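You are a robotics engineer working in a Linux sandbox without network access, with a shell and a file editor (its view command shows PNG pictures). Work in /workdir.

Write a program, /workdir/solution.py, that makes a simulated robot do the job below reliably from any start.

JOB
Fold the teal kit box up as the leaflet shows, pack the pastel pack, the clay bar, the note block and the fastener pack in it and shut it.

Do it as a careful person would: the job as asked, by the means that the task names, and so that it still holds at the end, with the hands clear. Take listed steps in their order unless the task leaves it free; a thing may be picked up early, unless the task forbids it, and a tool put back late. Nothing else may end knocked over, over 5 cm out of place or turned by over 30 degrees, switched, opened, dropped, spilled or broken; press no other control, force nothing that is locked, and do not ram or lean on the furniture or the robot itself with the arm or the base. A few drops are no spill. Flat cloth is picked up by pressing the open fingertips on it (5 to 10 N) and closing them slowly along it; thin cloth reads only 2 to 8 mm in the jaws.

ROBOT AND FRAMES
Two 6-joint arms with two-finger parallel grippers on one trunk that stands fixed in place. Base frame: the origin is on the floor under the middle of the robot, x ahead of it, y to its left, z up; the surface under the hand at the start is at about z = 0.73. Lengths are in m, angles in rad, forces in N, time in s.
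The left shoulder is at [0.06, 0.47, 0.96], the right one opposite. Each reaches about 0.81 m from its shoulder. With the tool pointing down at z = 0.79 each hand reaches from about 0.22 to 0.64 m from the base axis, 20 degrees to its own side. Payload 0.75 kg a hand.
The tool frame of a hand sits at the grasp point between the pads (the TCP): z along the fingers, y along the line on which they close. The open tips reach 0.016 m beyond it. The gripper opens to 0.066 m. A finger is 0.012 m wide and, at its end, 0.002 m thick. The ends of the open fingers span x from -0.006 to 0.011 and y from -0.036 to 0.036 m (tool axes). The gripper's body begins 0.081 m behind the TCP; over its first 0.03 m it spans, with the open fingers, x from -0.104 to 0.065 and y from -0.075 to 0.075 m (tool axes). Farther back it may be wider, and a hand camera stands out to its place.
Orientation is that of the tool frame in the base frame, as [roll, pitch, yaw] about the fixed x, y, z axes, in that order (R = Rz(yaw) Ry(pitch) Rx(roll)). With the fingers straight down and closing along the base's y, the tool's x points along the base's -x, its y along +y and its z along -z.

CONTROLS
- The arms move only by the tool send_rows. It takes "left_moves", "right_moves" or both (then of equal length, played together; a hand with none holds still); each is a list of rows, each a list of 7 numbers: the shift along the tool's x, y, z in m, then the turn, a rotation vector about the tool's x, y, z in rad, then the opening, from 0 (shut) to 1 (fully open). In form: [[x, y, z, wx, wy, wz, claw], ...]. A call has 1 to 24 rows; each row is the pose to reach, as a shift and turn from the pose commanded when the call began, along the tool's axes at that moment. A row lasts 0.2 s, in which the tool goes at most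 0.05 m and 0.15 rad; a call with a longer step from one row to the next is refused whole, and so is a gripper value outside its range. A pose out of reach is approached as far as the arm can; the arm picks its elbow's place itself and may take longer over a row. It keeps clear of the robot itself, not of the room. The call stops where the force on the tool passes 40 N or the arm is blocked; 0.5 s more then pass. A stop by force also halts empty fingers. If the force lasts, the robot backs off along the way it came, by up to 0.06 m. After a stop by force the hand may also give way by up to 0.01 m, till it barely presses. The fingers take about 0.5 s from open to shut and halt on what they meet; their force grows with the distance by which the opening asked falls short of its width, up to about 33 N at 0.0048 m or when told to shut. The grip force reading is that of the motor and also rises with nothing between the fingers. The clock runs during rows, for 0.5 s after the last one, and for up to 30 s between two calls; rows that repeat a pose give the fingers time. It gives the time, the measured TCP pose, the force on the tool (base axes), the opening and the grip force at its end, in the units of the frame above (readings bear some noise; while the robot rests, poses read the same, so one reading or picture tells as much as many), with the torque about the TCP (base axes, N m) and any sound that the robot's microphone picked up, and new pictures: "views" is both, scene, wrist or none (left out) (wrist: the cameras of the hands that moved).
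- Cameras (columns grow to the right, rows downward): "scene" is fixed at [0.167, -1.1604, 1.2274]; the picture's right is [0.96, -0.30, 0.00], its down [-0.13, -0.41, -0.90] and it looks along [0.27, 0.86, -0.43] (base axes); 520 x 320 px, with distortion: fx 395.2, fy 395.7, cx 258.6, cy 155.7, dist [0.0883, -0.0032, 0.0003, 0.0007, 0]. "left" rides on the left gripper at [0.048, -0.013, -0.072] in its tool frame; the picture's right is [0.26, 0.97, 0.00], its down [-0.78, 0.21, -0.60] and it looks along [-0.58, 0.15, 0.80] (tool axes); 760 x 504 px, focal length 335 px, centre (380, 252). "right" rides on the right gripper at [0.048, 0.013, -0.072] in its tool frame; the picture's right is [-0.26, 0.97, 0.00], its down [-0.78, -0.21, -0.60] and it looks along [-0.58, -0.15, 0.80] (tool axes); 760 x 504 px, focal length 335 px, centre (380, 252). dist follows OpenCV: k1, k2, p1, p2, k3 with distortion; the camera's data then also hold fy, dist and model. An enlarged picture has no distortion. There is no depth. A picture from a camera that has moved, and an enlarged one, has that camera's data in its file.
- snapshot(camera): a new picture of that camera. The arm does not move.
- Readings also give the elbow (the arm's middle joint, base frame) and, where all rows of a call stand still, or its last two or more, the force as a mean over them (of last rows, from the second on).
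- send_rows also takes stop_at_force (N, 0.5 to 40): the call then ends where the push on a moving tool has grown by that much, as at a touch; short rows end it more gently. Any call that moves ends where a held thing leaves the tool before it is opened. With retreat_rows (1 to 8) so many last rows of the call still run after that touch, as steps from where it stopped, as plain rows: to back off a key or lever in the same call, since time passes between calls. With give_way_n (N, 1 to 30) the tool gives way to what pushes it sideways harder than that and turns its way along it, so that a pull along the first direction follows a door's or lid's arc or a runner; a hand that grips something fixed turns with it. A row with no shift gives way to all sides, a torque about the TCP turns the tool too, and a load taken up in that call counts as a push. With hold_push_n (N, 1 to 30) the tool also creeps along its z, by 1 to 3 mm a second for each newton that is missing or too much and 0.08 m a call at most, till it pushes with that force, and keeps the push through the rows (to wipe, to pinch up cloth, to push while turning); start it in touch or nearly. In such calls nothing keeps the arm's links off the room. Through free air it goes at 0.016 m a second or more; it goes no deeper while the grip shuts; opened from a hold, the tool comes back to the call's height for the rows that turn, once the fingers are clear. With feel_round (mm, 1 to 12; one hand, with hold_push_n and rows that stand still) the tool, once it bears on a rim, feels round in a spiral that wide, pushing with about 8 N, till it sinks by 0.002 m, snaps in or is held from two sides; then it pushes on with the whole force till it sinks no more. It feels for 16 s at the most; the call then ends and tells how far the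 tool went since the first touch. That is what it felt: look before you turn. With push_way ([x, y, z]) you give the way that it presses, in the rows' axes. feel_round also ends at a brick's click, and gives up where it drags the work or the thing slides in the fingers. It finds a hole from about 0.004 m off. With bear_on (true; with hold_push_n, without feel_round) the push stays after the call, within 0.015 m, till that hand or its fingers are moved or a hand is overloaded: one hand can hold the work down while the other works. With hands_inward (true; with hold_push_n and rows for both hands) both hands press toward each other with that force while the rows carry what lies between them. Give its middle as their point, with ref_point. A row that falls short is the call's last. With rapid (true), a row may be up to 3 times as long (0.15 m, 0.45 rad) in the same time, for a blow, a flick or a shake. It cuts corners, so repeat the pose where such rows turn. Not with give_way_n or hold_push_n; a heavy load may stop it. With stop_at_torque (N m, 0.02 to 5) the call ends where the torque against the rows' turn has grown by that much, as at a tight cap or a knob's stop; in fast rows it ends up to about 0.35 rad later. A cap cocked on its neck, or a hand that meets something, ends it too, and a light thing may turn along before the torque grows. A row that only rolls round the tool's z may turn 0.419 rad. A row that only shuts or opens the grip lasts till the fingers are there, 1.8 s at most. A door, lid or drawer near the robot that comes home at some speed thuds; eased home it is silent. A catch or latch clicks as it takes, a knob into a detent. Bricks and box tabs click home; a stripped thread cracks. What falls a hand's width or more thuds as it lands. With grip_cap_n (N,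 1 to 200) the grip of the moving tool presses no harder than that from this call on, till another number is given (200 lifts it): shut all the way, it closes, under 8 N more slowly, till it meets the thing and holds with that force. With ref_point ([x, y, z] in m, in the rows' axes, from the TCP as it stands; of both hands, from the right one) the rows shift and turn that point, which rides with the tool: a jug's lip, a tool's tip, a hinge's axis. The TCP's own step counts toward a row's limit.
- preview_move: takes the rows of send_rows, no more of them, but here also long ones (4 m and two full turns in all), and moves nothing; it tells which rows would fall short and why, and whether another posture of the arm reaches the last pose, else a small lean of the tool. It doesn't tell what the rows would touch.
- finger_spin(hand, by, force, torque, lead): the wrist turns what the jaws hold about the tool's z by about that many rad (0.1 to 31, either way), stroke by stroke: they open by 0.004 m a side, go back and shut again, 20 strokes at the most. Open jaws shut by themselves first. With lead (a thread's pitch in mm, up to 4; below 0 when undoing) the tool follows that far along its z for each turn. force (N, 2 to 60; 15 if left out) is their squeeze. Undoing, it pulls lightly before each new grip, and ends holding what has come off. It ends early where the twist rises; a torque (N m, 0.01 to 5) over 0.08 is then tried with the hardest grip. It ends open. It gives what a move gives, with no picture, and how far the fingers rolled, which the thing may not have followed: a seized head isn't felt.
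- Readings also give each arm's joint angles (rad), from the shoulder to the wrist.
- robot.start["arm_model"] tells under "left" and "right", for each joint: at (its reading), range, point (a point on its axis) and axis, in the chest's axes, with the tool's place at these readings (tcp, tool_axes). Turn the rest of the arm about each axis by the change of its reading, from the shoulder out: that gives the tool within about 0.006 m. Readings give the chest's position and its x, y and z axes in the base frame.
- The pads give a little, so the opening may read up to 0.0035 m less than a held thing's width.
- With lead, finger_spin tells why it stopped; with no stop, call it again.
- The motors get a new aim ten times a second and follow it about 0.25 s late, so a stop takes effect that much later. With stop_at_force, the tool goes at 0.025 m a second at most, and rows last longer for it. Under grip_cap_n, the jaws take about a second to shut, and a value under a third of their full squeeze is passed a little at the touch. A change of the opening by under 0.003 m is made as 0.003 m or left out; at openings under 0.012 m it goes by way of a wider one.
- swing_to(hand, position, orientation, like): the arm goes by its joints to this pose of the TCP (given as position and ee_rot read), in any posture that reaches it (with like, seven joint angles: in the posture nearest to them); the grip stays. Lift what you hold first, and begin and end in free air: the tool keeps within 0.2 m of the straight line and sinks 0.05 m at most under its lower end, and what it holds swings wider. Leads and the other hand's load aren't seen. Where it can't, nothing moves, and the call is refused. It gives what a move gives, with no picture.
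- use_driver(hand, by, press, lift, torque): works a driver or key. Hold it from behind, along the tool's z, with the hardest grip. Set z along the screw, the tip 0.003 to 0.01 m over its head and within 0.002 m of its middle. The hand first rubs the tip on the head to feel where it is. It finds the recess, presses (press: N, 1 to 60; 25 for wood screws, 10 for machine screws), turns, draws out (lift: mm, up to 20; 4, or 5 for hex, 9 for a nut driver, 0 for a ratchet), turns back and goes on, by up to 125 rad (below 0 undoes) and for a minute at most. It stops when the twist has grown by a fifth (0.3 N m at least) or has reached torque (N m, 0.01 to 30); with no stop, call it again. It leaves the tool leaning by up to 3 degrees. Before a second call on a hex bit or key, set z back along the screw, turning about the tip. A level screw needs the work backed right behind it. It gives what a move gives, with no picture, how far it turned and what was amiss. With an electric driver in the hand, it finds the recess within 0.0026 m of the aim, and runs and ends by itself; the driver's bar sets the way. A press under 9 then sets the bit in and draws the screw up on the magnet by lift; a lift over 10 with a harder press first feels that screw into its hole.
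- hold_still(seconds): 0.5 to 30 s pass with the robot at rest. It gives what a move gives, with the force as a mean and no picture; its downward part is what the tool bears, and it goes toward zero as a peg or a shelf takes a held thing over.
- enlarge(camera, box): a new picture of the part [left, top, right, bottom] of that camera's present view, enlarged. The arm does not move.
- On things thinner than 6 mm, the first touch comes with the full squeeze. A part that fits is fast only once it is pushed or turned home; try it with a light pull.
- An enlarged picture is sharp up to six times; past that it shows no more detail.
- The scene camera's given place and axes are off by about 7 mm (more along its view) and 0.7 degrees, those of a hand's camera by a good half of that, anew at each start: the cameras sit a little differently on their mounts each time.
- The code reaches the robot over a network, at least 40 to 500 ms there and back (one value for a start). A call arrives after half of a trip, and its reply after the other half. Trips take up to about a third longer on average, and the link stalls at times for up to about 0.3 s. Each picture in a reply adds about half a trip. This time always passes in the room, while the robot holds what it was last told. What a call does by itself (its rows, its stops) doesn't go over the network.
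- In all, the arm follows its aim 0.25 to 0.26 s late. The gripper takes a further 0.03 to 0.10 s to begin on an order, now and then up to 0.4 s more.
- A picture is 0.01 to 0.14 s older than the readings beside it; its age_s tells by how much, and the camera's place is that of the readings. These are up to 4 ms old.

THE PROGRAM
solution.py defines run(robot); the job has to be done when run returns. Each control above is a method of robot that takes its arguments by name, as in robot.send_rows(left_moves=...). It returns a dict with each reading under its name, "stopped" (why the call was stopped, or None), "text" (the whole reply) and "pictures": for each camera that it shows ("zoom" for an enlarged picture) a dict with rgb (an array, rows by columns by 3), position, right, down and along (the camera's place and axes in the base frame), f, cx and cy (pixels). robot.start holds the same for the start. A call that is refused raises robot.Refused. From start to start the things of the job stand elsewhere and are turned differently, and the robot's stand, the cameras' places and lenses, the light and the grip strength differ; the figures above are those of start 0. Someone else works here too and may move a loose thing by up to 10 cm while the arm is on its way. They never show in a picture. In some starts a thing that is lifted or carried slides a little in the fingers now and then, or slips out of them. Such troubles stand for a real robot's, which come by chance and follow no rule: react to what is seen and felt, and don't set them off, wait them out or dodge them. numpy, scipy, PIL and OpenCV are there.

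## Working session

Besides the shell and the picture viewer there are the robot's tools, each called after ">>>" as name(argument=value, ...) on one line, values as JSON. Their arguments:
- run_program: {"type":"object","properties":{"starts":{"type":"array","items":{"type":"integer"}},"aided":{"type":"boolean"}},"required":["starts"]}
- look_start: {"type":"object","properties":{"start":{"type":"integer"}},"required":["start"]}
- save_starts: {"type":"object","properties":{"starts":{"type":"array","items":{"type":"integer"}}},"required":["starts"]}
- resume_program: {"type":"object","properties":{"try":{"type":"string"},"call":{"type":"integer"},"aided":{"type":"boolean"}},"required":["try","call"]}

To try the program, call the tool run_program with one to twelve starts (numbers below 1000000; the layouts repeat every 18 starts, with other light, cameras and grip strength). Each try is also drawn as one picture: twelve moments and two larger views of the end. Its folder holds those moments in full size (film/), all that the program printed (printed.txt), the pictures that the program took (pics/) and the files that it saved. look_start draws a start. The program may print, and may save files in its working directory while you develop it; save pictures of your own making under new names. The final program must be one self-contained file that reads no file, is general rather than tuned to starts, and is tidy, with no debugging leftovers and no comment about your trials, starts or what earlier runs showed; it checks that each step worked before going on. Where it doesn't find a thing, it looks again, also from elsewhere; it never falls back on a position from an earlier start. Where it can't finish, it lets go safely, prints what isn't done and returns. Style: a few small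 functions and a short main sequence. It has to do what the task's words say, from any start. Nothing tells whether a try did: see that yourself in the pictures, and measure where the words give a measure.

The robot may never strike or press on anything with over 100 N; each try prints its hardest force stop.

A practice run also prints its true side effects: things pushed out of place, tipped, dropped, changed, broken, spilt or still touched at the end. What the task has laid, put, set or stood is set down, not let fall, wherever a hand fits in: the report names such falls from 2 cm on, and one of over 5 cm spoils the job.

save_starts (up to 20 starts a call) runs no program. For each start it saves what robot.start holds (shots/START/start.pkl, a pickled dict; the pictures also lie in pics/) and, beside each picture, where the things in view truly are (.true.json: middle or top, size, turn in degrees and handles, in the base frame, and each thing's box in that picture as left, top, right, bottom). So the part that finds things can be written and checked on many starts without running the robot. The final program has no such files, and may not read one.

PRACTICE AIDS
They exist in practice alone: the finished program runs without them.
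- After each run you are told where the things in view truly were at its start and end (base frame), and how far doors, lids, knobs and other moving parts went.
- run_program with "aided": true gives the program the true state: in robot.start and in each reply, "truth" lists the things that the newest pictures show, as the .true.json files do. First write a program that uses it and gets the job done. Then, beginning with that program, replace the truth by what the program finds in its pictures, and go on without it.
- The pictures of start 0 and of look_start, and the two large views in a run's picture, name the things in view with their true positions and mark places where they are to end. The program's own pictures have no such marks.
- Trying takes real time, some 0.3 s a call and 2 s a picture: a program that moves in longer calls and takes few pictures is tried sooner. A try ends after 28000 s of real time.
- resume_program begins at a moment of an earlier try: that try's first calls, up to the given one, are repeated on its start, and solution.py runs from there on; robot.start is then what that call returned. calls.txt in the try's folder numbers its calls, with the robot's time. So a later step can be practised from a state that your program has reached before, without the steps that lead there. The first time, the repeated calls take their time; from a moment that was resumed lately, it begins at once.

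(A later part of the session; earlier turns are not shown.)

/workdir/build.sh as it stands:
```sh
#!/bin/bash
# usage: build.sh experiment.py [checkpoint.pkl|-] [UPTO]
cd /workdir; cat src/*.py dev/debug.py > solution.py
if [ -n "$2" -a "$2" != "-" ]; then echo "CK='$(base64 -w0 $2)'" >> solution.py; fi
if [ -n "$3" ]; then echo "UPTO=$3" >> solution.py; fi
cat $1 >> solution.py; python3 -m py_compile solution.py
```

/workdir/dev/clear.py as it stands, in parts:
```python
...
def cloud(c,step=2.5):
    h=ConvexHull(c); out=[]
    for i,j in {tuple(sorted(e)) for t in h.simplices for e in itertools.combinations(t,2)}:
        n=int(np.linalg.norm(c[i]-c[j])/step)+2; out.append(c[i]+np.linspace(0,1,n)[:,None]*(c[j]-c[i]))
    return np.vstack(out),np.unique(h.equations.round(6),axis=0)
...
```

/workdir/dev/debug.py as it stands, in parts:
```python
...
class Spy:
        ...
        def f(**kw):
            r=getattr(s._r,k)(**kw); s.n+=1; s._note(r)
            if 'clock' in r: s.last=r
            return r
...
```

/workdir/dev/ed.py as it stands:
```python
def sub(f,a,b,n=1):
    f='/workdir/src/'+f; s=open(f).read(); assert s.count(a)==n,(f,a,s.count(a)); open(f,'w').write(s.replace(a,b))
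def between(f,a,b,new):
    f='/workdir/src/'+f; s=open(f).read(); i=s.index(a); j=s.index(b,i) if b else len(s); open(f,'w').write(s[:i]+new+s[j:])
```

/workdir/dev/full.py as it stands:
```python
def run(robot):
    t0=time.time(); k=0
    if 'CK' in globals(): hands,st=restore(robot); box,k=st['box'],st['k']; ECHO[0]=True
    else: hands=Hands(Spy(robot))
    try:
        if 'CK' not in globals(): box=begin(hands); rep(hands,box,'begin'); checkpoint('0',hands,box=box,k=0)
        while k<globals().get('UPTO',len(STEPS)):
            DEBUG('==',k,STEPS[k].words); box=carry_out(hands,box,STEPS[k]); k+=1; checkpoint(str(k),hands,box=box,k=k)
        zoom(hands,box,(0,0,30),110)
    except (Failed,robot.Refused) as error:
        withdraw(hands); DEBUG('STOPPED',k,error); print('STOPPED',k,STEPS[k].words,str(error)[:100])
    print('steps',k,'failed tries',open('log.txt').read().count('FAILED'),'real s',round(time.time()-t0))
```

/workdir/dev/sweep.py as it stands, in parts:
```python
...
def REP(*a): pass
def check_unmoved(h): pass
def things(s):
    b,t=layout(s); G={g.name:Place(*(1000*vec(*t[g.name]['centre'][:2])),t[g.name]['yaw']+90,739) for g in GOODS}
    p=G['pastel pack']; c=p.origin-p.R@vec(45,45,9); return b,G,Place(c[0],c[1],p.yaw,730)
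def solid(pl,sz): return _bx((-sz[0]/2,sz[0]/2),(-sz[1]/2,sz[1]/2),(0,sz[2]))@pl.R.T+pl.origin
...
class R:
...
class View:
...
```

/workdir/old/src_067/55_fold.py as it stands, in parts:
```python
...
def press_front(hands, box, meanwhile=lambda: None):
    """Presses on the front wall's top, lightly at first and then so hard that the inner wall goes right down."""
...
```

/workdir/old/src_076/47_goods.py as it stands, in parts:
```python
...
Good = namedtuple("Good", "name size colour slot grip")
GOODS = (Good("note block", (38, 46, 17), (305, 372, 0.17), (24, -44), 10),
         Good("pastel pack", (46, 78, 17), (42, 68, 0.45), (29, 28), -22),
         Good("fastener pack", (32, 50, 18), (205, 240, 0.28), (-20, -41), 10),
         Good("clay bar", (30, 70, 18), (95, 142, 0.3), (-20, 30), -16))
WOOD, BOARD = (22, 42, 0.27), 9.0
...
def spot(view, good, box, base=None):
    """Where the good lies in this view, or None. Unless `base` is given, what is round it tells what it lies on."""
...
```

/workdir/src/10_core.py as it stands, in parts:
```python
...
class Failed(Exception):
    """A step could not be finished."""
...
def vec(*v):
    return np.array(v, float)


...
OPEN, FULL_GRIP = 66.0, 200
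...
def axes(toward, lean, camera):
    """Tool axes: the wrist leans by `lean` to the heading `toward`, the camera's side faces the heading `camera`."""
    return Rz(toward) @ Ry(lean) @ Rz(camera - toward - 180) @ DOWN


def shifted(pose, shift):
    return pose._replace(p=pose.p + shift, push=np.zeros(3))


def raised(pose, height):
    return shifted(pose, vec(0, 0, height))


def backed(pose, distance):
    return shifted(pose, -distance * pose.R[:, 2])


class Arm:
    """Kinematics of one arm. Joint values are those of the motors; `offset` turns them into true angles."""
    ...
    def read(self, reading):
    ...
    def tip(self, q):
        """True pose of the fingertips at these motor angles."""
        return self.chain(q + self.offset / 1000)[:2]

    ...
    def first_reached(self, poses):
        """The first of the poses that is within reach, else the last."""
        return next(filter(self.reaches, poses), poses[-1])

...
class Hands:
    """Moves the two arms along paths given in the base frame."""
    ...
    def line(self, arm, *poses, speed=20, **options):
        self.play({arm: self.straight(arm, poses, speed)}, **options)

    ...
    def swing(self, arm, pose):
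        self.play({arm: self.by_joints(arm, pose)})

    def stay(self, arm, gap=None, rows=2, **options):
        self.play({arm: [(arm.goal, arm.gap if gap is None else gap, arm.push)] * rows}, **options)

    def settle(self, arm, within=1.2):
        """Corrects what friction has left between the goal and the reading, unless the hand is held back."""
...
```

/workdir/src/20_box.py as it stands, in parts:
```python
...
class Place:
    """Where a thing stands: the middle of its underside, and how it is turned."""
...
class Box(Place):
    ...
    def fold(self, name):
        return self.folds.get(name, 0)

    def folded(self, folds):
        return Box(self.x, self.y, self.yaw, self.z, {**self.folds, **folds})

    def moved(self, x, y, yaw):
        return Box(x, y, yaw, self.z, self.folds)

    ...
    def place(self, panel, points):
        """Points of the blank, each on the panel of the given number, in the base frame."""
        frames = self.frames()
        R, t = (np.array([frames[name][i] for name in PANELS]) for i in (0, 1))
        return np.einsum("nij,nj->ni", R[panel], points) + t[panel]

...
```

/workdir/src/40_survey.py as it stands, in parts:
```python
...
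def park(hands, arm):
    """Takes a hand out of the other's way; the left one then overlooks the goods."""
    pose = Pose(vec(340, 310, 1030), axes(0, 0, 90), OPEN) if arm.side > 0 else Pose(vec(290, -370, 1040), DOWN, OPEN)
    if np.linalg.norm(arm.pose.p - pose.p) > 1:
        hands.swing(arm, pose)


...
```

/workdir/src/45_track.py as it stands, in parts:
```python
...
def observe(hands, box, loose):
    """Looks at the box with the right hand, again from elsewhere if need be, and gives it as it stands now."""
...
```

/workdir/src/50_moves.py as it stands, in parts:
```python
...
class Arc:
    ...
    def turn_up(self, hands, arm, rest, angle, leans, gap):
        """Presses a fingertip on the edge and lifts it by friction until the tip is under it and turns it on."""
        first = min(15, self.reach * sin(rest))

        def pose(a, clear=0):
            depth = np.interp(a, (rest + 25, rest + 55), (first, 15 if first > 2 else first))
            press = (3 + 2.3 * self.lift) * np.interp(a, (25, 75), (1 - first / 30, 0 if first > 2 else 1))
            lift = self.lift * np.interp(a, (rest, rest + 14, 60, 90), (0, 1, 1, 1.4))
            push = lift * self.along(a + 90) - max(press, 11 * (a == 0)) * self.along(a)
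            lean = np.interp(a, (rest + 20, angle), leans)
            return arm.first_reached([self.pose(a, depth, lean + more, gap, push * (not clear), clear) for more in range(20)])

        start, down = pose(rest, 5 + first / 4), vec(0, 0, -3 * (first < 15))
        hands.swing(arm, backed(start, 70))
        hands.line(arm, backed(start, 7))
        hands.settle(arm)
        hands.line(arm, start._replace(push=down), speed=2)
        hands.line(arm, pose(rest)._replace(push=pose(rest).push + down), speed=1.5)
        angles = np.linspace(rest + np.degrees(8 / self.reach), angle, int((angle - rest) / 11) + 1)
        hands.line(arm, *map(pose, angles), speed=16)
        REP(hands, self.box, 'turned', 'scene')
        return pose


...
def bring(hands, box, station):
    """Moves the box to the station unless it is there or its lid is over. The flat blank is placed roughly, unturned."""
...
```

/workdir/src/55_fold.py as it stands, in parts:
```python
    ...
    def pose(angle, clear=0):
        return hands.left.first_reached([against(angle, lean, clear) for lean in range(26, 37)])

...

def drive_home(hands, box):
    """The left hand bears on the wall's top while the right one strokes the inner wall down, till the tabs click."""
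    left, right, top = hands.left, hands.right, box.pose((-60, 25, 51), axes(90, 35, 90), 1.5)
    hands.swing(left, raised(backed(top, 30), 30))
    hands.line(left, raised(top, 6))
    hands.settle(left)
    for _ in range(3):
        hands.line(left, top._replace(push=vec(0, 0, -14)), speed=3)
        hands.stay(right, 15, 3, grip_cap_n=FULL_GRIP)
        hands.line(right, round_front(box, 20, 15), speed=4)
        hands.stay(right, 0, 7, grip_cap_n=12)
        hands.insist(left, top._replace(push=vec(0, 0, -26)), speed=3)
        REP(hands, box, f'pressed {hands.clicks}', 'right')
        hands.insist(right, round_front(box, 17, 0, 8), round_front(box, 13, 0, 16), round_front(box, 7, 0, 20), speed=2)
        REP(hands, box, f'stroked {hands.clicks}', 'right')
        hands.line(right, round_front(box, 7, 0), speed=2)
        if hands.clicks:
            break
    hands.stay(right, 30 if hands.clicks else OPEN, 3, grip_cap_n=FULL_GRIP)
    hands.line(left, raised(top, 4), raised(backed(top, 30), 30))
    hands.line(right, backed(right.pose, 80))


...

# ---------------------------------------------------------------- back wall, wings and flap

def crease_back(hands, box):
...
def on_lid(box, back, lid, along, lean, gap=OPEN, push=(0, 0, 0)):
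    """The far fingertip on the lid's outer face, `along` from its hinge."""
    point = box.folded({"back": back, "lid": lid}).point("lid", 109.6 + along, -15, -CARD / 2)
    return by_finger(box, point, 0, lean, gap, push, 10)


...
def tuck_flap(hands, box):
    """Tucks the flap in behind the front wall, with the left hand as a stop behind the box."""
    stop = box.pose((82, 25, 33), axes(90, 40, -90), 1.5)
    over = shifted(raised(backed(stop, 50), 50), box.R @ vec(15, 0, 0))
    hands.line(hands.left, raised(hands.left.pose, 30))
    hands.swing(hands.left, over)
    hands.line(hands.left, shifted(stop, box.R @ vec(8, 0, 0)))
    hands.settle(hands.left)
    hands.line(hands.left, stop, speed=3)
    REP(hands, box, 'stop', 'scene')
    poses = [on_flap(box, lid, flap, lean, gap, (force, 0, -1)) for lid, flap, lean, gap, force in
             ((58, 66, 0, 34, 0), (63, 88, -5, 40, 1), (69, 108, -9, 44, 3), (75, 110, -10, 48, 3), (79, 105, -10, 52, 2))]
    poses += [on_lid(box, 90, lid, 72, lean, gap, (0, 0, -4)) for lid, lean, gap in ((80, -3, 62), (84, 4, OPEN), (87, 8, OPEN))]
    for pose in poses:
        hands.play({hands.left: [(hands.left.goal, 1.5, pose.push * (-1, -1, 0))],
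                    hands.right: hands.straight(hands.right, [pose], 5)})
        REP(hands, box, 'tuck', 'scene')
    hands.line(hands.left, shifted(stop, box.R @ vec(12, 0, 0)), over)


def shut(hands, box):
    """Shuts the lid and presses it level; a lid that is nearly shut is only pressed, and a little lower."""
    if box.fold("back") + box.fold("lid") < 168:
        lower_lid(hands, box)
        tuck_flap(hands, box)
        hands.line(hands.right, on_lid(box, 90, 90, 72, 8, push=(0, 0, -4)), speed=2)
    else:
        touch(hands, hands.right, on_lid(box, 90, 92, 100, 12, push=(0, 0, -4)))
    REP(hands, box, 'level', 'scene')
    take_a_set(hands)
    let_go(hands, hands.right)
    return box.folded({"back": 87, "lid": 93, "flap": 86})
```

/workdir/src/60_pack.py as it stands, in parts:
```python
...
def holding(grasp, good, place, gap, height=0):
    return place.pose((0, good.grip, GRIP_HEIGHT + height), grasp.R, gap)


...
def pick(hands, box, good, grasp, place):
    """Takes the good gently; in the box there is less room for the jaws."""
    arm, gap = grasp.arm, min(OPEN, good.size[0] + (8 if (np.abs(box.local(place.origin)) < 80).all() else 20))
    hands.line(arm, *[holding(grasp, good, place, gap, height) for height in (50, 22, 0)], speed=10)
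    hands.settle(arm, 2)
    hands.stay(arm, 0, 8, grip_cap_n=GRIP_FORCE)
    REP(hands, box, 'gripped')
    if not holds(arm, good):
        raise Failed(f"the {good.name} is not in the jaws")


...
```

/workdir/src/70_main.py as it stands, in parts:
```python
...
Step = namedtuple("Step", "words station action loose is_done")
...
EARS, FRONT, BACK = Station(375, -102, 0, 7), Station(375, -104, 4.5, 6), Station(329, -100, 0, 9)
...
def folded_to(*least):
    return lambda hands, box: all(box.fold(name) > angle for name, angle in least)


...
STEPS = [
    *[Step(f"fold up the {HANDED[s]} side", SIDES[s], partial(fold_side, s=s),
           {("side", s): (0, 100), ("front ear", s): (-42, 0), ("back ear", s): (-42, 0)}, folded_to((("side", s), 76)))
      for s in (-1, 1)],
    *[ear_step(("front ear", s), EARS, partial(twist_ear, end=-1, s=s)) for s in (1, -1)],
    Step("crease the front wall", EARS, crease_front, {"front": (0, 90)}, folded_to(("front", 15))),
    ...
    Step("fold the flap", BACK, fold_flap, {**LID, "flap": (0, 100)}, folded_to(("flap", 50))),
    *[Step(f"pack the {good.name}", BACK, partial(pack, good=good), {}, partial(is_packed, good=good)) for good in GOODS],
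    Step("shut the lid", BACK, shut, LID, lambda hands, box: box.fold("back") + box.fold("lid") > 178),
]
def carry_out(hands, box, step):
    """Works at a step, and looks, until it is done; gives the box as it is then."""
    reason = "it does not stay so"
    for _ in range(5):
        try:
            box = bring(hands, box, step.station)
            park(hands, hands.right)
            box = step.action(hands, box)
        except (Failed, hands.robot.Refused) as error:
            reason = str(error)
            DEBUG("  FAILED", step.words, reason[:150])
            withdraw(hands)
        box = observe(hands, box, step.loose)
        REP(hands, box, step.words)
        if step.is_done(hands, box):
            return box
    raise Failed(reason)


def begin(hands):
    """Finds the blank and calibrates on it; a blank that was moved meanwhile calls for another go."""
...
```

```bash
cd /workdir && cat > /tmp/e1.py <<'EOF'
exec(open('dev/ed.py').read())
sub('55_fold.py','''def drive_home(hands, box):
    """The left hand bears on the wall's top while the right one strokes the inner wall down, till the tabs click."""
    left, right, top = hands.left, hands.right, box.pose((-60, 25, 51), axes(90, 35, 90), 1.5)
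    hands.swing(left, raised(backed(top, 30), 30))
    hands.line(left, raised(top, 6))
    hands.settle(left)
''','''def over_front(hands, box):
    """Brings the shut left fingers just over the front wall's top; gives the pose in which they touch it."""
    top = box.pose((-60, 25, 51), axes(90, 35, 90), 1.5)
    hands.swing(hands.left, raised(backed(top, 30), 30))
    hands.line(hands.left, raised(top, 6))
    hands.settle(hands.left)
    return top


def drive_home(hands, box):
    """The left hand bears on the wall's top while the right one strokes the inner wall down, till the tabs click."""
    left, right, top = hands.left, hands.right, over_front(hands, box)
''')
sub('55_fold.py','''# ---------------------------------------------------------------- back wall, wings and flap
''','''def press_front(hands, box):
    """Presses the front wall's top level again, as holding the box by that wall lifts it a little."""
    top = over_front(hands, box)
    check_unmoved(hands)
    for force in (10, 18, 26):
        hands.line(hands.left, top._replace(push=vec(0, 0, -force)), speed=3)
        hands.stay(hands.left)
        REP(hands, box, f'press {force}', 'left')
    hands.line(hands.left, raised(top, 4), raised(backed(top, 30), 30))
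    return box


# ---------------------------------------------------------------- back wall, wings and flap
''')
sub('70_main.py','''    *[Step(f"pack the''','''    Step("press the front wall home", BACK, press_front, {}, folded_to(("front", 80))),
    *[Step(f"pack the''')
sub('70_main.py','for _ in range(5):','for _ in range(7):')
sub('55_fold.py','''    poses += [on_lid(box, 90, lid, 72, lean, gap, (0, 0, -4)) for lid, lean, gap in ((80, -3, 62), (84, 4, OPEN), (87, 8, OPEN))]''',
'''    poses += [on_lid(box, 90, lid, 72, lean, gap, (0, 0, -4)) for lid, lean, gap in ((80, -3, 62), (83, 4, OPEN), (85, 8, OPEN))]''')
sub('55_fold.py','on_lid(box, 90, 90, 72, 8, push=(0, 0, -4))','on_lid(box, 90, 88, 72, 8, push=(0, 0, -4))')
sub('55_fold.py','on_lid(box, 90, 92, 100, 12, push=(0, 0, -4))','on_lid(box, 90, 90, 100, 12, push=(0, 0, -4))')
sub('70_main.py','box.fold("back") + box.fold("lid") > 178','box.fold("back") + box.fold("lid") > 175')
sub('47_goods.py','(24, -44), 10)','(28, -44), 10)')
sub('47_goods.py','(29, 28), -22)','(30, 28), -22)')
sub('47_goods.py','(-20, -41), 10)','(-21, -41), 10)')
sub('47_goods.py','(-20, 30), -16)','(-21, 30), -16)')
sub('60_pack.py','''    hands.line(arm, *[holding(grasp, good, place, gap, height) for height in (50, 22, 0)], speed=10)
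''','''    hands.line(arm, *[holding(grasp, good, place, gap, height) for height in (50, 22)], speed=10)
    seen = spot(View(hands, arm), good, box)
    if seen and np.linalg.norm((seen.origin - place.origin)[:2]) > 10:
        raise Failed(f"the {good.name} has been moved")
    hands.line(arm, holding(grasp, good, place, gap), speed=10)
''')
EOF
python3 /tmp/e1.py && ./build.sh dev/full.py && cat dev/sweep.py && (time python3 dev/sweep.py "[3,9]" "list(range(20))" 2>&1 | tail -20)
```

```text
"""Kinematic dry run of all steps over layouts, with clearances. usage: sweep.py layouts [steps]"""
import sys
exec(open('/workdir/dev/clear.py').read()); OFFLINE=True
def DEBUG(*a): pass
def REP(*a): pass
def check_unmoved(h): pass
def things(s):
    b,t=layout(s); G={g.name:Place(*(1000*vec(*t[g.name]['centre'][:2])),t[g.name]['yaw']+90,739) for g in GOODS}
    p=G['pastel pack']; c=p.origin-p.R@vec(45,45,9); return b,G,Place(c[0],c[1],p.yaw,730)
def solid(pl,sz): return _bx((-sz[0]/2,sz[0]/2),(-sz[1]/2,sz[1]/2),(0,sz[2]))@pl.R.T+pl.origin
ROWS=[]; NOTES=set()
def _play(self,paths,**o):
    n=max(map(len,paths.values()))
    for i in range(n):
        for arm,path in paths.items():
            q,g,p=path[min(i,len(path)-1)]
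            if np.abs(q-arm.goal).max()>.5: NOTES.add(f'jump {arm.name} {arm.tip(q)[0].round()}')
            if abs(q[4])<.25 and arm.tip(q)[0][2]<800: NOTES.add(f'singular {arm.name}')
            if q[2]<.5: NOTES.add(f'stretched {arm.name}')
            arm.goal=arm.q=q; arm.gap=g; arm.push=p; arm.width=max(g,WIDTH[0])
        if i%3==0 or i==n-1: ROWS.append((self.left.pose,self.right.pose,[a.name for a in paths]))
    self.clicks+=1
Hands.play=_play; WIDTH=[8.6]
class R:
    start=pickle.load(open('/workdir/shots/7/start.pkl','rb')); Refused=ZeroDivisionError
    def __getattr__(s,k): return lambda **kw: s.start
class View:
    def __init__(s,h,a): s.arm=a
def fit(views,box,loose): return box,True
def scene_masks(h): return None,np.zeros((9,9))
Hands.realign=lambda s:0
def table_colour(v): return np.ones(3)
_PT={}
def hp(pose):
    g=round(pose.gap/8)*8
    if g not in _PT: _PT[g]=np.vstack([cloud(v,14)[0] for v in hand_solids(Pose(np.zeros(3),np.eye(3),g)).values()])[::2]
    return _PT[g]@pose.R.T+pose.p
def one(s,only):
    global spot,clutter,find_blank,calibrate
    box,G,B=things(s); hands=Hands(R()); edge=solid(B,(170,190,9))[:,1].min(); ey=min(-265,box.y-145,edge+10-340)
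    obst={'board':solid(B,(170,190,9)),**{g.name:solid(G[g.name],g.size) for g in GOODS}}
    eq={k:np.unique(ConvexHull(v).equations.round(6),axis=0) for k,v in obst.items()}
    P=cloud(obst['board'],3)[0]
    clutter=lambda h,b:(park(h,h.left),P)[1]; find_blank=lambda h:box; calibrate=lambda h,v,b:(NOTES.add(f'views {len(v)}') if len(v)<13 else 0,b)[1]
    spot=lambda v,g,b,base=None: None if base else G[g.name]
    print(f'--- layout {s} edge {edge:.0f} easel {ey:.0f}')
    for k,step in [(-1,None)]+list(enumerate(STEPS)):
        ROWS.clear(); NOTES.clear(); WIDTH[0]=8.6
        try:
            if k<0: box=begin(hands)
            else:
                if 'pack' in step.words[:4]: g=step.action.keywords['good']; WIDTH[0]=g.size[0]; eq.pop(g.name); NOTES.add((lambda q:'%s lean %d flip %d'%(q.arm.name,np.degrees(np.arccos(-q.R[2,2])),q.flip))(choose_grasp(hands,g,G[g.name],slot_of(box,g))))
                b=bring(hands,box,step.station)
                if b is not box: NOTES.add(f'at {b.x:.0f},{b.y:.0f}')
                box=b; park(hands,hands.right)
                if k<2:
                    n=('side',(-1,1)[k]); step.action(hands,box); observe(hands,box,{}); park(hands,hands.right); step.action(hands,box.folded({n:20})); box=box.folded({n:88,('front ear',n[1]):-18,('back ear',n[1]):-18})
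                else: box=step.action(hands,box)
                observe(hands,box,step.loose); step.is_done(hands,box)
        except Failed as e: NOTES.add('FAIL '+str(e)); break_=1
        if only and k not in only: continue
        m={}; W=[]
        def note(n,d,p):
            if d<m.get(n,(999,))[0]: m[n]=(d,p.p)
        for l,r,mv in ROWS:
            pts={'left':hp(l),'right':hp(r)}
            for a,p in (('left',l),('right',r)):
                if a not in mv: continue
                Q=pts[a]
                note(a[0]+'.plat',np.maximum(Q[:,0]-180,Q[:,2]-833).min()-12,p)
                note(a[0]+'.easel',np.max([Q[:,1]-ey,(390+.35*(Q[:,2]-730)-Q[:,0])*.94,Q[:,2]-1000],0).min()-8,p)
                if Q[:,2].min()<790:
                    for n,e in eq.items(): note(a[0]+'.'+n.split()[0],(Q@e[:,:3].T+e[:,3]).max(1).min()-4,p)
            if np.linalg.norm(l.p-r.p)<330: d=cKDTree(pts['left']).query(pts['right'])[0].min()-22; note('hands',d,r if 'right' in mv else l); W.append((d,l,r))
        o=' '.join(f'{n}={d:.0f}@{p.round().astype(int).tolist()}'.replace(' ','') for n,(d,p) in m.items() if d<0)
        if 'hands' in o: w=min(W,key=lambda w:w[0]); o+=' '+gaps(w[2],None,w[1],8).split(' ')[0]
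        if o or NOTES: print(k,step.words if step else 'begin',':',o,*sorted(NOTES)[:4])
if __name__=='__main__':
    for s in eval(sys.argv[1]): one(s,eval(sys.argv[2]) if len(sys.argv)>2 else None)
10 raise the back wall : r.easel=-9@[484,-247,956]
12 fold the left wing : hands=-2@[287,52,917] rail/o.rail=15
15 pack the note block :  left lean 29 flip 0
16 pack the pastel pack :  left lean 18 flip 0
17 pack the fastener pack :  left lean 19 flip 0
18 pack the clay bar :  left lean 15 flip 0
19 shut the lid : r.easel=-6@[456,-222,958]
--- layout 9 edge -17 easel -347
0 fold up the right side : l.fastener=-7@[338,-102,734]
1 fold up the left side : hands=-3@[299,-56,742] f+/table=2 at 314,-152
2 turn in the left front ear :  at 379,-108
4 crease the front wall : hands=-6@[297,-123,740] rail/o.mount=12
5 raise the front wall : r.plat=-4@[259,-151,762]
6 lock the front wall : hands=-12@[317,-150,750] mount/o.mount=9 singular right
7 turn in the left back ear : l.note=-3@[426,-14,750] at 333,-121
11 fold the right wing :  at 333,-110
15 pack the note block :  right lean 11 flip 0
16 pack the pastel pack :  left lean 19 flip 0
17 pack the fastener pack :  left lean 24 flip 0
18 pack the clay bar :  left lean 15 flip 0
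real	0m3.771s
user	0m3.814s
sys	0m0.081s
```

```bash
cd /workdir && grep -h -A1 "^calibrated" runs/076_start*/log.txt runs/067_start*/log.txt | grep calibrated | cut -c1-260
```

```text
calibrated 14 14 0.3 [ 361.6 -181.9   19.5  731.4  -10.9    1.5   -5.4   19.   -20.4   13.5    3.5   -1.1   -3.6   -3.    -3.3    8.9  -11.3   -4.2    2.6   20.7  -10.8   11.     1.3    0.6    2.3   -5.9   -1.     5.4]
calibrated 14 14 0.4 [ 326.  -141.5   -1.8  730.5    6.3    0.3    9.5   -2.9    9.6   49.5    3.3   -1.8   -0.1  -12.5    2.8    0.2   10.4  -16.4   12.5  -28.1    2.5  104.4   -2.6   -0.4    2.2   -9.5    1.   -15.9]
calibrated 13 14 0.3 [ 329.9 -174.    -0.7  730.9    0.4   -0.4   -7.7  -31.7  -49.8   88.5    2.2    0.4   -4.8   -6.6    7.5   -4.2  -12.5    1.2   -5.8  -10.4    1.7   -8.6   -6.3    3.     0.7    2.7    3.2   -0.4]
calibrated 14 14 0.3 [ 330.9 -162.6   -4.9  730.6    8.9   -0.3    5.6  -30.   -19.1   40.1   -2.3   -3.5   -1.9   -2.5   -3.1   -6.3   -7.2   -4.3    3.8    0.3    7.   -24.6   -0.5   -1.2   -0.1   -8.     3.4   -4.1]
calibrated 14 14 0.4 [ 374.  -137.2  -10.3  731.6    0.9   -6.2   11.8   39.3   -7.2  -22.7    4.2   -1.7   -0.7   -0.4   -3.8    3.8   -8.3   -5.5    2.8   57.3  -44.4   33.5   -2.     3.4    6.2   -2.5   12.9    6.5]
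calibrated 14 14 0.3 [ 267.  -199.    14.6  732.1  -27.3    1.4   -1.8   65.     5.3   73.9    3.1   -0.3    0.4    1.6    3.9   -3.    21.7   -2.8    0.5  -51.3   17.3  123.3   -0.4   -5.6    2.3   -5.    -3.6    3. ]
calibrated 14 14 0.4 [ 343.5 -158.6    3.   729.9   13.3   -1.8    4.6  -36.8  -27.4   14.3    0.     2.8   -5.2   -7.6    4.5   -1.    -9.   -13.4   11.3    4.1  -23.3  -17.3   -2.1    1.     2.7   -3.9    3.6    3.3]
calibrated 14 14 0.3 [336.6 -77.9 -12.8 730.1  -5.2  -1.5   2.5  -0.8 -28.1  13.9   1.3  -1.7  -2.5   3.5  -3.6  -8.2  -7.6  -0.2  -3.1  14.6   0.4 -14.5   2.7  -3.8  -1.8   3.8  -2.8  -0.4]
calibrated 14 14 0.4 [ 325.1 -133.6   -5.3  732.2  -22.5   -0.5    2.7   55.8  -26.1  -17.    -1.8   -3.4    2.6   -0.9   -1.5    0.6    6.8  -15.8    2.1  -12.1   12.3  -41.7   -1.3   -1.1    0.8   -9.8   10.9   -4.7]
calibrated 14 14 0.3 [ 368.1 -259.6   11.8  731.9    4.5    4.3  -19.2  -22.7    5.    29.3    0.6    2.8   -1.7   -3.2    0.2   -2.7   11.6   -4.4    2.8  -59.6   -8.    47.6    1.8    2.3   -1.9    2.5   -3.2    7. ]
calibrated 13 14 0.4 [ 417.  -135.2  -14.5  730.6    6.9   -1.1    5.8    1.1  -16.4   50.5    1.2    6.    -1.1    7.3   -0.9   -4.4   -0.5   -1.3   -1.7   25.1  -26.9   -9.3   -4.8    0.5    4.6    2.7   -0.9    4.2]
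calibrated 14 14 0.2 [ 329.  -122.5    6.   731.2   14.5   -3.9   -7.5  -28.9   19.9  -33.    -2.6    0.9   -1.1    0.9    2.1   -0.1   -1.9   -0.5   -4.5   15.1  -12.    27.3   -2.6    1.1   -0.2    3.    -1.9    3.5]
calibrated 12 14 0.4 [ 375.4 -131.8  -13.1  733.7  -28.3    1.1    6.8  118.1   20.8  -19.1   -4.2    3.3    1.3    0.8   -1.2   -5.7    5.7   -5.9   -1.5   37.8  -12.3    7.2   -4.3    0.7   -1.9   -2.7    5.7    2. ]
calibrated 14 14 0.3 [ 306.3 -126.2    6.3  732.8  -25.8   -2.4    7.8   80.6    1.    64.     3.4    2.4    2.    -2.    -3.5   -3.3   -2.2   -5.1    0.6   14.3   10.8   29.9   -3.2   -3.     5.4    3.4   -4.4    3.4]
calibrated 14 14 0.3 [ 323.  -138.1    4.1  731.4  -13.5    0.7    1.1   43.5   -1.   -15.9    0.    -1.    -0.2   -2.7    7.8   -2.     3.1   -7.2    8.9    1.7  -20.9   52.8    1.     0.6    0.4   -4.9    6.3   -0.2]
```

```bash
cd /workdir && cat > dev/sweep2.py <<'EOF'
"""Reach failures under random joint offsets and box jitter. usage: sweep2.py seeds"""
import sys,collections
src=open('/workdir/dev/sweep.py').read(); exec(src[:src.index('def one(')])
def _play(self,paths,**o):
    for arm,path in paths.items():
        for q,g,p in path:
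            if np.abs(q-arm.goal).max()>.6: NOTES.add(f'jump {arm.name}')
            arm.goal=arm.q=q; arm.gap=g; arm.push=p; arm.width=max(g,WIDTH[0])
    self.clicks+=1
Hands.play=_play
OUT=collections.defaultdict(list)
def one(s,seed):
    global spot,clutter,find_blank,calibrate,fit
    rng=np.random.default_rng(seed*100+s); box,G,B=things(s); hands=Hands(R())
    G={k:Place(p.x+rng.normal()*4,p.y+rng.normal()*4,p.yaw,p.z) for k,p in G.items()}
    P=cloud(solid(B,(170,190,9)),3)[0]
    def calibrate(h,v,b):
        for a in (h.left,h.right): a.offset=rng.normal(size=6)*vec(13,7,8,48,22,52)
        return b
    clutter=lambda h,b:(park(h,h.left),P)[1]; find_blank=lambda h:box
    spot=lambda v,g,b,base=None: None if base else G[g.name]
    fit=lambda v,b,l:(b.moved(b.x+rng.normal()*3,b.y+rng.normal()*3,b.yaw+rng.normal()*1.5),True)
    for k,step in [(-1,None)]+list(enumerate(STEPS)):
        NOTES.clear(); WIDTH[0]=8.6
        try:
            if k<0: box=begin(hands)
            else:
                if 'pack' in step.words[:4]: WIDTH[0]=step.action.keywords['good'].size[0]
                box=bring(hands,box,step.station); park(hands,hands.right)
                if k<2:
                    n=('side',(-1,1)[k]); step.action(hands,box); observe(hands,box,{}); park(hands,hands.right); step.action(hands,box.folded({n:20})); box=box.folded({n:88,('front ear',n[1]):-18+rng.normal()*6,('back ear',n[1]):-18+rng.normal()*6})
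                else: box=step.action(hands,box)
                box=observe(hands,box,step.loose); step.is_done(hands,box)
        except Failed as e:
            import traceback; fr=[f.name for f in traceback.extract_tb(e.__traceback__)][1:4]
            OUT[k,step.words if step else '',' '.join(fr)].append(f'{s}/{seed}@{box.x:.0f},{box.y:.0f},{box.yaw:.0f} {str(e)[-18:]}'); 
            if k<15: return
        for n in NOTES: OUT[k,step.words if step else '',n].append(f'{s}/{seed}')
for seed in eval(sys.argv[1]):
    for s in range(18): one(s,seed)
for k,v in sorted(OUT.items()): print(k,len(v),v[:4])
EOF
(time python3 dev/sweep2.py "range(0,5)" > /tmp/s1.txt 2>&1) & python3 dev/sweep2.py "range(5,10)" > /tmp/s2.txt 2>&1; wait; cut -c1-330 /tmp/s1.txt; echo; cut -c1-330 /tmp/s2.txt
```

```text
(6, 'lock the front wall', 'jump right') 1 ['1/0']
(10, 'raise the back wall', 'raise_back turn_up swing') 1 ['14/1@341,-100,4  551. -180.  845.]']
(15, 'pack the note block', 'bring slide pinch') 18 ['9/0@334,-101,2 is not in the jaws', '11/0@339,-110,1 is not in the jaws', '8/1@332,-94,-2 is not in the jaws', '9/1@323,-115,-3 is not in the jaws']
(16, 'pack the pastel pack', 'bring slide pinch') 32 ['2/0@331,-110,-1 is not in the jaws', '9/0@334,-101,2 is not in the jaws', '11/0@339,-110,1 is not in the jaws', '12/0@336,-109,-3 is not in the jaws']
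(17, 'pack the fastener pack', 'bring slide pinch') 45 ['0/0@324,-109,3 is not in the jaws', '2/0@331,-110,-1 is not in the jaws', '5/0@332,-104,-5 is not in the jaws', '7/0@323,-98,-3 is not in the jaws']
(18, 'pack the clay bar', 'bring slide pinch') 57 ['0/0@324,-109,3 is not in the jaws', '2/0@331,-110,-1 is not in the jaws', '5/0@332,-104,-5 is not in the jaws', '6/0@336,-95,-7 is not in the jaws']
(19, 'shut the lid', 'shut tuck_flap line') 1 ['1/0@340,-151,-1  434. -127.  763.]']

(6, 'lock the front wall', 'jump right') 1 ['1/5']
(15, 'pack the note block', 'bring slide pinch') 22 ['2/5@334,-108,-5 is not in the jaws', '3/5@334,-109,-4 is not in the jaws', '15/5@324,-107,1 is not in the jaws', '17/5@323,-97,-2 is not in the jaws']
(16, 'pack the pastel pack', 'bring slide pinch') 37 ['2/5@334,-108,-5 is not in the jaws', '3/5@334,-109,-4 is not in the jaws', '15/5@324,-107,1 is not in the jaws', '17/5@323,-97,-2 is not in the jaws']
(17, 'pack the fastener pack', 'bring slide pinch') 53 ['0/5@331,-103,-1 is not in the jaws', '1/5@335,-147,-6 is not in the jaws', '2/5@334,-108,-5 is not in the jaws', '3/5@334,-109,-4 is not in the jaws']
(18, 'pack the clay bar', 'bring slide pinch') 61 ['0/5@331,-103,-1 is not in the jaws', '1/5@335,-147,-6 is not in the jaws', '2/5@334,-108,-5 is not in the jaws', '3/5@334,-109,-4 is not in the jaws']
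real	1m17.744s
user	1m17.340s
sys	0m0.079s
```

```bash
cd /workdir && python3 - <<'EOF'
s=open('dev/sweep2.py').read()
s=s.replace("OUT=collections","""_fr=Arm.first_reached
def fr(self,poses):
    if not any(map(self.reaches,poses)):
        import traceback; NOTES.add('none reached '+' '.join(f.name for f in traceback.extract_stack()[-4:-1]))
    return _fr(self,poses)
Arm.first_reached=fr
OUT=collections""")
s=s.replace("""                if 'pack' in step.words[:4]: WIDTH[0]=step.action.keywords['good'].size[0]
                box=bring(hands,box,step.station); park(hands,hands.right)
""","""                box=bring(hands,box,step.station); park(hands,hands.right)
                if 'pack' in step.words[:4]: WIDTH[0]=step.action.keywords['good'].size[0]
""")
open('dev/sweep2.py','w').write(s)
EOF
(python3 dev/sweep2.py "range(0,5)" > /tmp/s1.txt 2>&1) & python3 dev/sweep2.py "range(5,10)" > /tmp/s2.txt 2>&1; wait; cut -c1-330 /tmp/s1.txt; echo; cut -c1-330 /tmp/s2.txt
```

```text
(3, 'turn in the right front ear', 'none reached one twist_ear hold_down') 1 ['1/2']
(6, 'lock the front wall', 'jump right') 1 ['1/0']
(10, 'raise the back wall', 'raise_back turn_up swing') 1 ['14/1@341,-100,4  551. -180.  845.]']
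(19, 'shut the lid', 'shut tuck_flap line') 3 ['1/0@340,-151,-1  434. -127.  763.]', '1/2@339,-147,-2  434. -125.  763.]', '1/3@339,-145,-3  430. -125.  763.]']

(6, 'lock the front wall', 'jump right') 1 ['1/5']
(19, 'shut the lid', 'shut tuck_flap line') 1 ['1/5@343,-152,-1  433. -129.  763.]']
```

```bash
cd /workdir && cat > /tmp/e2.py <<'EOF'
exec(open('dev/ed.py').read())
sub('50_moves.py','hands.swing(arm, backed(start, 70))','hands.swing(arm, arm.first_reached([backed(start, distance) for distance in (70, 55, 40)]))')
sub('55_fold.py','''    stop = box.pose((82, 25, 33), axes(90, 40, -90), 1.5)
    over''','''    behind = hands.left.first_reached([box.pose((94, v, 33), axes(90, 40, -90), 1.5) for v in (25, 35, 45, 55)])
    stop = shifted(behind, box.R @ vec(-12, 0, 0))
    over''')
sub('55_fold.py','hands.line(hands.left, shifted(stop, box.R @ vec(12, 0, 0)), over)','hands.line(hands.left, behind, over)')
EOF
python3 /tmp/e2.py; ./build.sh dev/full.py; cat > /tmp/j.py <<'EOF'
import sys
sys.argv=['x','[]']
src=open('/workdir/dev/sweep2.py').read(); exec(src)
def _play(self,paths,**o):
    for arm,path in paths.items():
        for q,g,p in path:
            if abs(q[4])<.2 and arm.name=='right' and arm.tip(q)[0][2]<880:
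                import traceback; print(s,[f.name for f in traceback.extract_stack()[2:-1]],arm.tip(q)[0].round(),np.degrees(q[3:]).round())
            arm.goal=arm.q=q; arm.gap=g; arm.push=p; arm.width=max(g,WIDTH[0])
    self.clicks+=1
Hands.play=_play
for s,seed in ((1,0),(9,0)): one(s,seed)
EOF
python3 /tmp/j.py | head -50
```

```text
1 ['lock_front', 'roll_over', 'line'] [ 247. -191.  786.] [-15.  11. -16.]
1 ['lock_front', 'roll_over', 'insist', 'line'] [ 318. -186.  788.] [-15.  11. -25.]
1 ['lock_front', 'roll_over', 'insist', 'line'] [ 320. -185.  783.] [-16.  10. -24.]
1 ['lock_front', 'roll_over', 'insist', 'line'] [ 322. -185.  778.] [-17.  10. -23.]
1 ['lock_front', 'roll_over', 'insist', 'line'] [ 322. -185.  774.] [-18.   9. -22.]
1 ['lock_front', 'roll_over', 'insist', 'line'] [ 323. -185.  770.] [-20.   8. -21.]
1 ['lock_front', 'roll_over', 'insist', 'line'] [ 324. -185.  766.] [-21.   7. -19.]
1 ['lock_front', 'roll_over', 'insist', 'line'] [ 323. -185.  760.] [-26.   6. -14.]
1 ['lock_front', 'roll_over', 'insist', 'line'] [ 323. -185.  754.] [-32.   6.  -8.]
1 ['lock_front', 'roll_over', 'insist', 'line'] [ 327. -186.  752.] [  6.   8. -48.]
9 ['lock_front', 'roll_over', 'insist', 'line'] [ 318. -160.  778.] [-19.  11. -31.]
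9 ['lock_front', 'roll_over', 'insist', 'line'] [ 319. -159.  774.] [-20.  10. -30.]
9 ['lock_front', 'roll_over', 'insist', 'line'] [ 319. -159.  770.] [-21.  10. -29.]
9 ['lock_front', 'roll_over', 'insist', 'line'] [ 320. -159.  766.] [-22.   9. -28.]
9 ['lock_front', 'roll_over', 'insist', 'line'] [ 320. -159.  760.] [-25.   8. -25.]
9 ['lock_front', 'roll_over', 'insist', 'line'] [ 320. -159.  754.] [-28.   7. -22.]
9 ['lock_front', 'roll_over', 'insist', 'line'] [ 324. -160.  752.] [ -1.  10. -50.]
```

```bash
cd /workdir && rm -rf old/src_077 && cp -r src old/src_077 && python3 dev/sweep2.py "range(0,4)" | cut -c1-250; ./build.sh dev/full.py
```

```text
(3, 'turn in the right front ear', 'none reached one twist_ear hold_down') 1 ['1/2']
(6, 'lock the front wall', 'jump right') 1 ['1/0']
(10, 'raise the back wall', 'none reached one raise_back turn_up') 1 ['14/1']
```

>>> run_program(starts=[9,11,18,19,20,21,22,23,24,25,26], aided=true)

```text
start 9: the program ran to its end; ended at 1977 s after 1120 calls; force stops 0; side effects: none; picture: runs/077_start9/film.png
truly, at the start (base frame, m): teal kit box middle [0.325, -0.136, 0.731], turned -95.0 degrees; pastel pack middle [0.431, 0.127, 0.747], turned -98.0 degrees; teal kit box inside top [0.327, -0.136, 0.733], turned -95.0 degrees; clay bar middle [0.342, 0.139, 0.748], turned -98.0 degrees; note block middle [0.417, 0.025, 0.747], turned -98.0 degrees; fastener pack middle [0.328, 0.037, 0.748], turned -98.0 degrees; school goods board middle [0.38, 0.088, 0.734], turned -98.0 degrees; teal kit box back wall middle [0.413, -0.143, 0.731], turned to -0.0 degrees (shut 90.0, open 0.0); teal kit box front wall middle [0.237, -0.129, 0.731], turned to -0.0 degrees (shut 90.0, open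 0.0); teal kit box left side middle [0.333, -0.033, 0.731], turned to 0.0 degrees (shut 90.0, open 0.0); teal kit box right side middle [0.317, -0.239, 0.731], turned to 0.0 degrees (shut 90.0, open 0.0); teal kit box left back ear middle [0.421, -0.04, 0.731], turned to 0.0 degrees (shut 90.0, open 0.0); teal kit box left front ear middle [0.243, -0.026, 0.731], turned to -0.0 degrees (shut 90.0, open 0.0); teal kit box right back ear middle [0.404, -0.245, 0.731], turned to 0.0 degrees (shut 90.0, open 0.0); teal kit box right front ear middle [0.227, -0.231, 0.731], turned to -0.0 degrees (shut 90.0, open 0.0); teal kit box lid middle [0.496, -0.15, 0.731], turned to -0.0 degrees (shut 90.0, open 0.0)
truly, at the end (base frame, m): teal kit box middle [0.324, -0.11, 0.731], turned -90.0 degrees; pastel pack middle [0.356, -0.081, 0.741], turned -91.0 degrees; teal kit box inside top [0.326, -0.11, 0.733], turned -90.0 degrees; clay bar middle [0.302, -0.076, 0.742], turned -91.0 degrees; note block middle [0.356, -0.157, 0.741], turned -93.0 degrees; fastener pack middle [0.305, -0.152, 0.742], turned -93.0 degrees; teal kit box wall top middle [0.261, -0.11, 0.775], turned to 86.2 degrees (shut 90.0, open 0.0); teal kit box lid middle [0.332, -0.11, 0.773], turned to 94.2 degrees (shut 90.0, open 0.0); teal kit box lid flap middle [0.269, -0.11, 0.755], turned to 85.3 degrees (shut 90.0, open 0.0); teal kit box inner wall middle [0.265, -0.11, 0.754], turned to 92.8 degrees (shut 90.0, open 0.0); teal kit box left lid wing middle [0.329, -0.032, 0.757], turned to 89.4 degrees (shut 90.0, open 0.0); teal kit box front wall middle [0.258, -0.11, 0.753], turned to 89.3 degrees (shut 90.0, open 0.0); teal kit box left side middle [0.324, -0.029, 0.753], turned to 91.5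 degrees (shut 90.0, open 0.0); teal kit box left back ear middle [0.388, -0.053, 0.752], turned to 89.6 degrees (shut 90.0, open 0.0); teal kit box back wall middle [0.392, -0.11, 0.753], turned to 87.1 degrees (shut 90.0, open 0.0); teal kit box right lid wing middle [0.329, -0.186, 0.757], turned to 92.3 degrees (shut 90.0, open 0.0)
truly, parts that move: teal kit box back wall turns from 90 (shut) to 0 (open) degrees: -0 at the start, -3.7 to 90.6 on the way, 87.1 at the end; teal kit box front wall turns from 90 (shut) to 0 (open) degrees: -0 at the start, -0.1 to 90.8 on the way, 89.3 at the end; teal kit box left side turns from 90 (shut) to 0 (open) degrees: 0 at the start, 0 to 152.2 on the way, 91.5 at the end; teal kit box right side turns from 90 (shut) to 0 (open) degrees: 0 at the start, -0.5 to 143.1 on the way, 90.6 at the end; teal kit box left back ear turns from 90 (shut) to 0 (open) degrees: 0 at the start, -50.9 to 154.9 on the way, 89.6 at the end; teal kit box left front ear turns from 90 (shut) to 0 (open) degrees: -0 at the start, -50.9 to 148.4 on the way, 89.5 at the end; teal kit box right back ear turns from 90 (shut) to 0 (open) degrees: 0 at the start, -19.6 to 149.3 on the way, 89.4 at the end; teal kit box right front ear turns from 90 (shut) to 0 (open) degrees: -0 at the start, -19.6 to 147.8 on the way, 89.6 at the end
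steps 20 failed tries 0 real s 1232

start 11: the program ran to its end; ended at 1604 s after 979 calls; force stops 0; side effects: none; picture: runs/077_start11/film.png
truly, at the start (base frame, m): teal kit box middle [0.328, -0.143, 0.731], turned -92.0 degrees; pastel pack middle [0.387, 0.188, 0.747], turned -91.0 degrees; teal kit box inside top [0.329, -0.143, 0.733], turned -92.0 degrees; clay bar middle [0.297, 0.189, 0.748], turned -91.0 degrees; note block middle [0.386, 0.085, 0.747], turned -91.0 degrees; fastener pack middle [0.296, 0.086, 0.748], turned -91.0 degrees; teal kit box back wall middle [0.416, -0.146, 0.731], turned to -0.0 degrees (shut 90.0, open 0.0); teal kit box left back ear middle [0.418, -0.043, 0.731], turned to 0.0 degrees (shut 90.0, open 0.0); teal kit box lid middle [0.499, -0.148, 0.731], turned to -0.0 degrees (shut 90.0, open 0.0); teal kit box left side middle [0.33, -0.04, 0.731], turned to 0.0 degrees (shut 90.0, open 0.0); teal kit box right back ear middle [0.412, -0.248, 0.731], turned to 0.0 degrees (shut 90.0, open 0.0); teal kit box left lid wing middle [0.504, -0.055, 0.731], turned to 0.0 degrees (shut 90.0, open 0.0); teal kit box right side middle [0.325, -0.246, 0.731], turned to 0.0 degrees (shut 90.0, open 0.0); teal kit box right lid wing middle [0.499, -0.241, 0.731], turned to 0.0 degrees (shut 90.0, open 0.0); teal kit box front wall middle [0.239, -0.141, 0.731], turned to -0.0 degrees (shut 90.0, open 0.0); teal kit box lid flap middle [0.577, -0.15, 0.731], turned to 0.0 degrees (shut 90.0, open 0.0)
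truly, at the end (base frame, m): teal kit box middle [0.33, -0.108, 0.731], turned -93.0 degrees; pastel pack middle [0.364, -0.081, 0.741], turned -93.0 degrees; teal kit box inside top [0.331, -0.108, 0.733], turned -93.0 degrees; clay bar middle [0.309, -0.075, 0.742], turned -94.0 degrees; note block middle [0.357, -0.157, 0.741], turned -95.0 degrees; fastener pack middle [0.309, -0.152, 0.742], turned -94.0 degrees; teal kit box wall top middle [0.266, -0.104, 0.775], turned to 88.6 degrees (shut 90.0, open 0.0); teal kit box lid middle [0.336, -0.108, 0.772], turned to 94.3 degrees (shut 90.0, open 0.0); teal kit box lid flap middle [0.274, -0.105, 0.753], turned to 85.3 degrees (shut 90.0, open 0.0); teal kit box inner wall middle [0.27, -0.105, 0.753], turned to 90.4 degrees (shut 90.0, open 0.0); teal kit box front wall middle [0.263, -0.104, 0.753], turned to 89.3 degrees (shut 90.0, open 0.0); teal kit box left lid wing middle [0.339, -0.031, 0.756], turned to 87.5 degrees (shut 90.0, open 0.0); teal kit box left side middle [0.334, -0.027, 0.753], turned to 89.7 degrees (shut 90.0, open 0.0); teal kit box right front ear middle [0.263, -0.158, 0.753], turned to 89.6 degrees (shut 90.0, open 0.0); teal kit box left back ear middle [0.395, -0.054, 0.753], turned to 92.3 degrees (shut 90.0, open 0.0); teal kit box right lid wing middle [0.33, -0.185, 0.756], turned to 91.2 degrees (shut 90.0, open 0.0)
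truly, parts that move: teal kit box back wall turns from 90 (shut) to 0 (open) degrees: -0 at the start, -2.1 to 90.6 on the way, 87.6 at the end; teal kit box left back ear turns from 90 (shut) to 0 (open) degrees: 0 at the start, -40.8 to 164 on the way, 92.3 at the end; teal kit box lid turns from 90 (shut) to 0 (open) degrees: -0 at the start, -0.4 to 94.3 on the way, 94.3 at the end; teal kit box left side turns from 90 (shut) to 0 (open) degrees: 0 at the start, 0 to 149.5 on the way, 89.7 at the end; teal kit box right back ear turns from 90 (shut) to 0 (open) degrees: 0 at the start, -45.6 to 149.8 on the way, 89.5 at the end; teal kit box left lid wing turns from 90 (shut) to 0 (open) degrees: 0 at the start, -0.3 to 153.8 on the way, 87.5 at the end; teal kit box right side turns from 90 (shut) to 0 (open) degrees: 0 at the start, 0 to 150.8 on the way, 91 at the end; teal kit box right lid wing turns from 90 (shut) to 0 (open) degrees: 0 at the start, -1.4 to 152.9 on the way, 91.2 at the end
steps 20 failed tries 1 real s 1030

start 18: the program ran to its end; ended at 1698 s after 1015 calls; force stops 0; side effects: none; picture: runs/077_start18/film.png
truly, at the start (base frame, m): teal kit box middle [0.286, -0.163, 0.731], turned -79.0 degrees; pastel pack middle [0.393, 0.124, 0.747], turned -90.0 degrees; teal kit box inside top [0.288, -0.163, 0.733], turned -79.0 degrees; clay bar middle [0.303, 0.124, 0.748], turned -90.0 degrees; note block middle [0.394, 0.021, 0.747], turned -90.0 degrees; fastener pack middle [0.304, 0.021, 0.748], turned -90.0 degrees; teal kit box back wall middle [0.373, -0.147, 0.731], turned to -0.0 degrees (shut 90.0, open 0.0); teal kit box right back ear middle [0.392, -0.248, 0.731], turned to 0.0 degrees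 (shut 90.0, open 0.0); teal kit box right side middle [0.306, -0.265, 0.731], turned to 0.0 degrees (shut 90.0, open 0.0); teal kit box right lid wing middle [0.475, -0.222, 0.731], turned to 0.0 degrees (shut 90.0, open 0.0); teal kit box lid middle [0.455, -0.131, 0.731], turned to -0.0 degrees (shut 90.0, open 0.0); teal kit box left back ear middle [0.353, -0.046, 0.731], turned to 0.0 degrees (shut 90.0, open 0.0); teal kit box front wall middle [0.2, -0.18, 0.731], turned to -0.0 degrees (shut 90.0, open 0.0); teal kit box left side middle [0.267, -0.062, 0.731], turned to 0.0 degrees (shut 90.0, open 0.0); teal kit box right front ear middle [0.217, -0.282, 0.731], turned to -0.0 degrees (shut 90.0, open 0.0); teal kit box left lid wing middle [0.44, -0.039, 0.731], turned to 0.0 degrees (shut 90.0, open 0.0)
truly, at the end (base frame, m): teal kit box middle [0.335, -0.114, 0.731], turned -90.0 degrees; pastel pack middle [0.368, -0.09, 0.741], turned -90.0 degrees; teal kit box inside top [0.337, -0.114, 0.733], turned -90.0 degrees; clay bar middle [0.316, -0.086, 0.742], turned -91.0 degrees; note block middle [0.359, -0.157, 0.741], turned -92.0 degrees; fastener pack middle [0.312, -0.154, 0.742], turned -90.0 degrees; teal kit box wall top middle [0.272, -0.114, 0.774], turned to 91.2 degrees (shut 90.0, open 0.0); teal kit box lid middle [0.342, -0.114, 0.772], turned to 95.2 degrees (shut 90.0, open 0.0); teal kit box left front ear middle [0.272, -0.059, 0.753], turned to 89.5 degrees (shut 90.0, open 0.0); teal kit box inner wall middle [0.276, -0.114, 0.753], turned to 87.9 degrees (shut 90.0, open 0.0); teal kit box front wall middle [0.269, -0.114, 0.753], turned to 89.3 degrees (shut 90.0, open 0.0); teal kit box lid flap middle [0.28, -0.114,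 0.752], turned to 84.4 degrees (shut 90.0, open 0.0); teal kit box left lid wing middle [0.341, -0.037, 0.756], turned to 88.2 degrees (shut 90.0, open 0.0); teal kit box left side middle [0.336, -0.033, 0.753], turned to 89.6 degrees (shut 90.0, open 0.0); teal kit box left back ear middle [0.399, -0.057, 0.753], turned to 89.3 degrees (shut 90.0, open 0.0); teal kit box back wall middle [0.403, -0.115, 0.753], turned to 87.3 degrees (shut 90.0, open 0.0)
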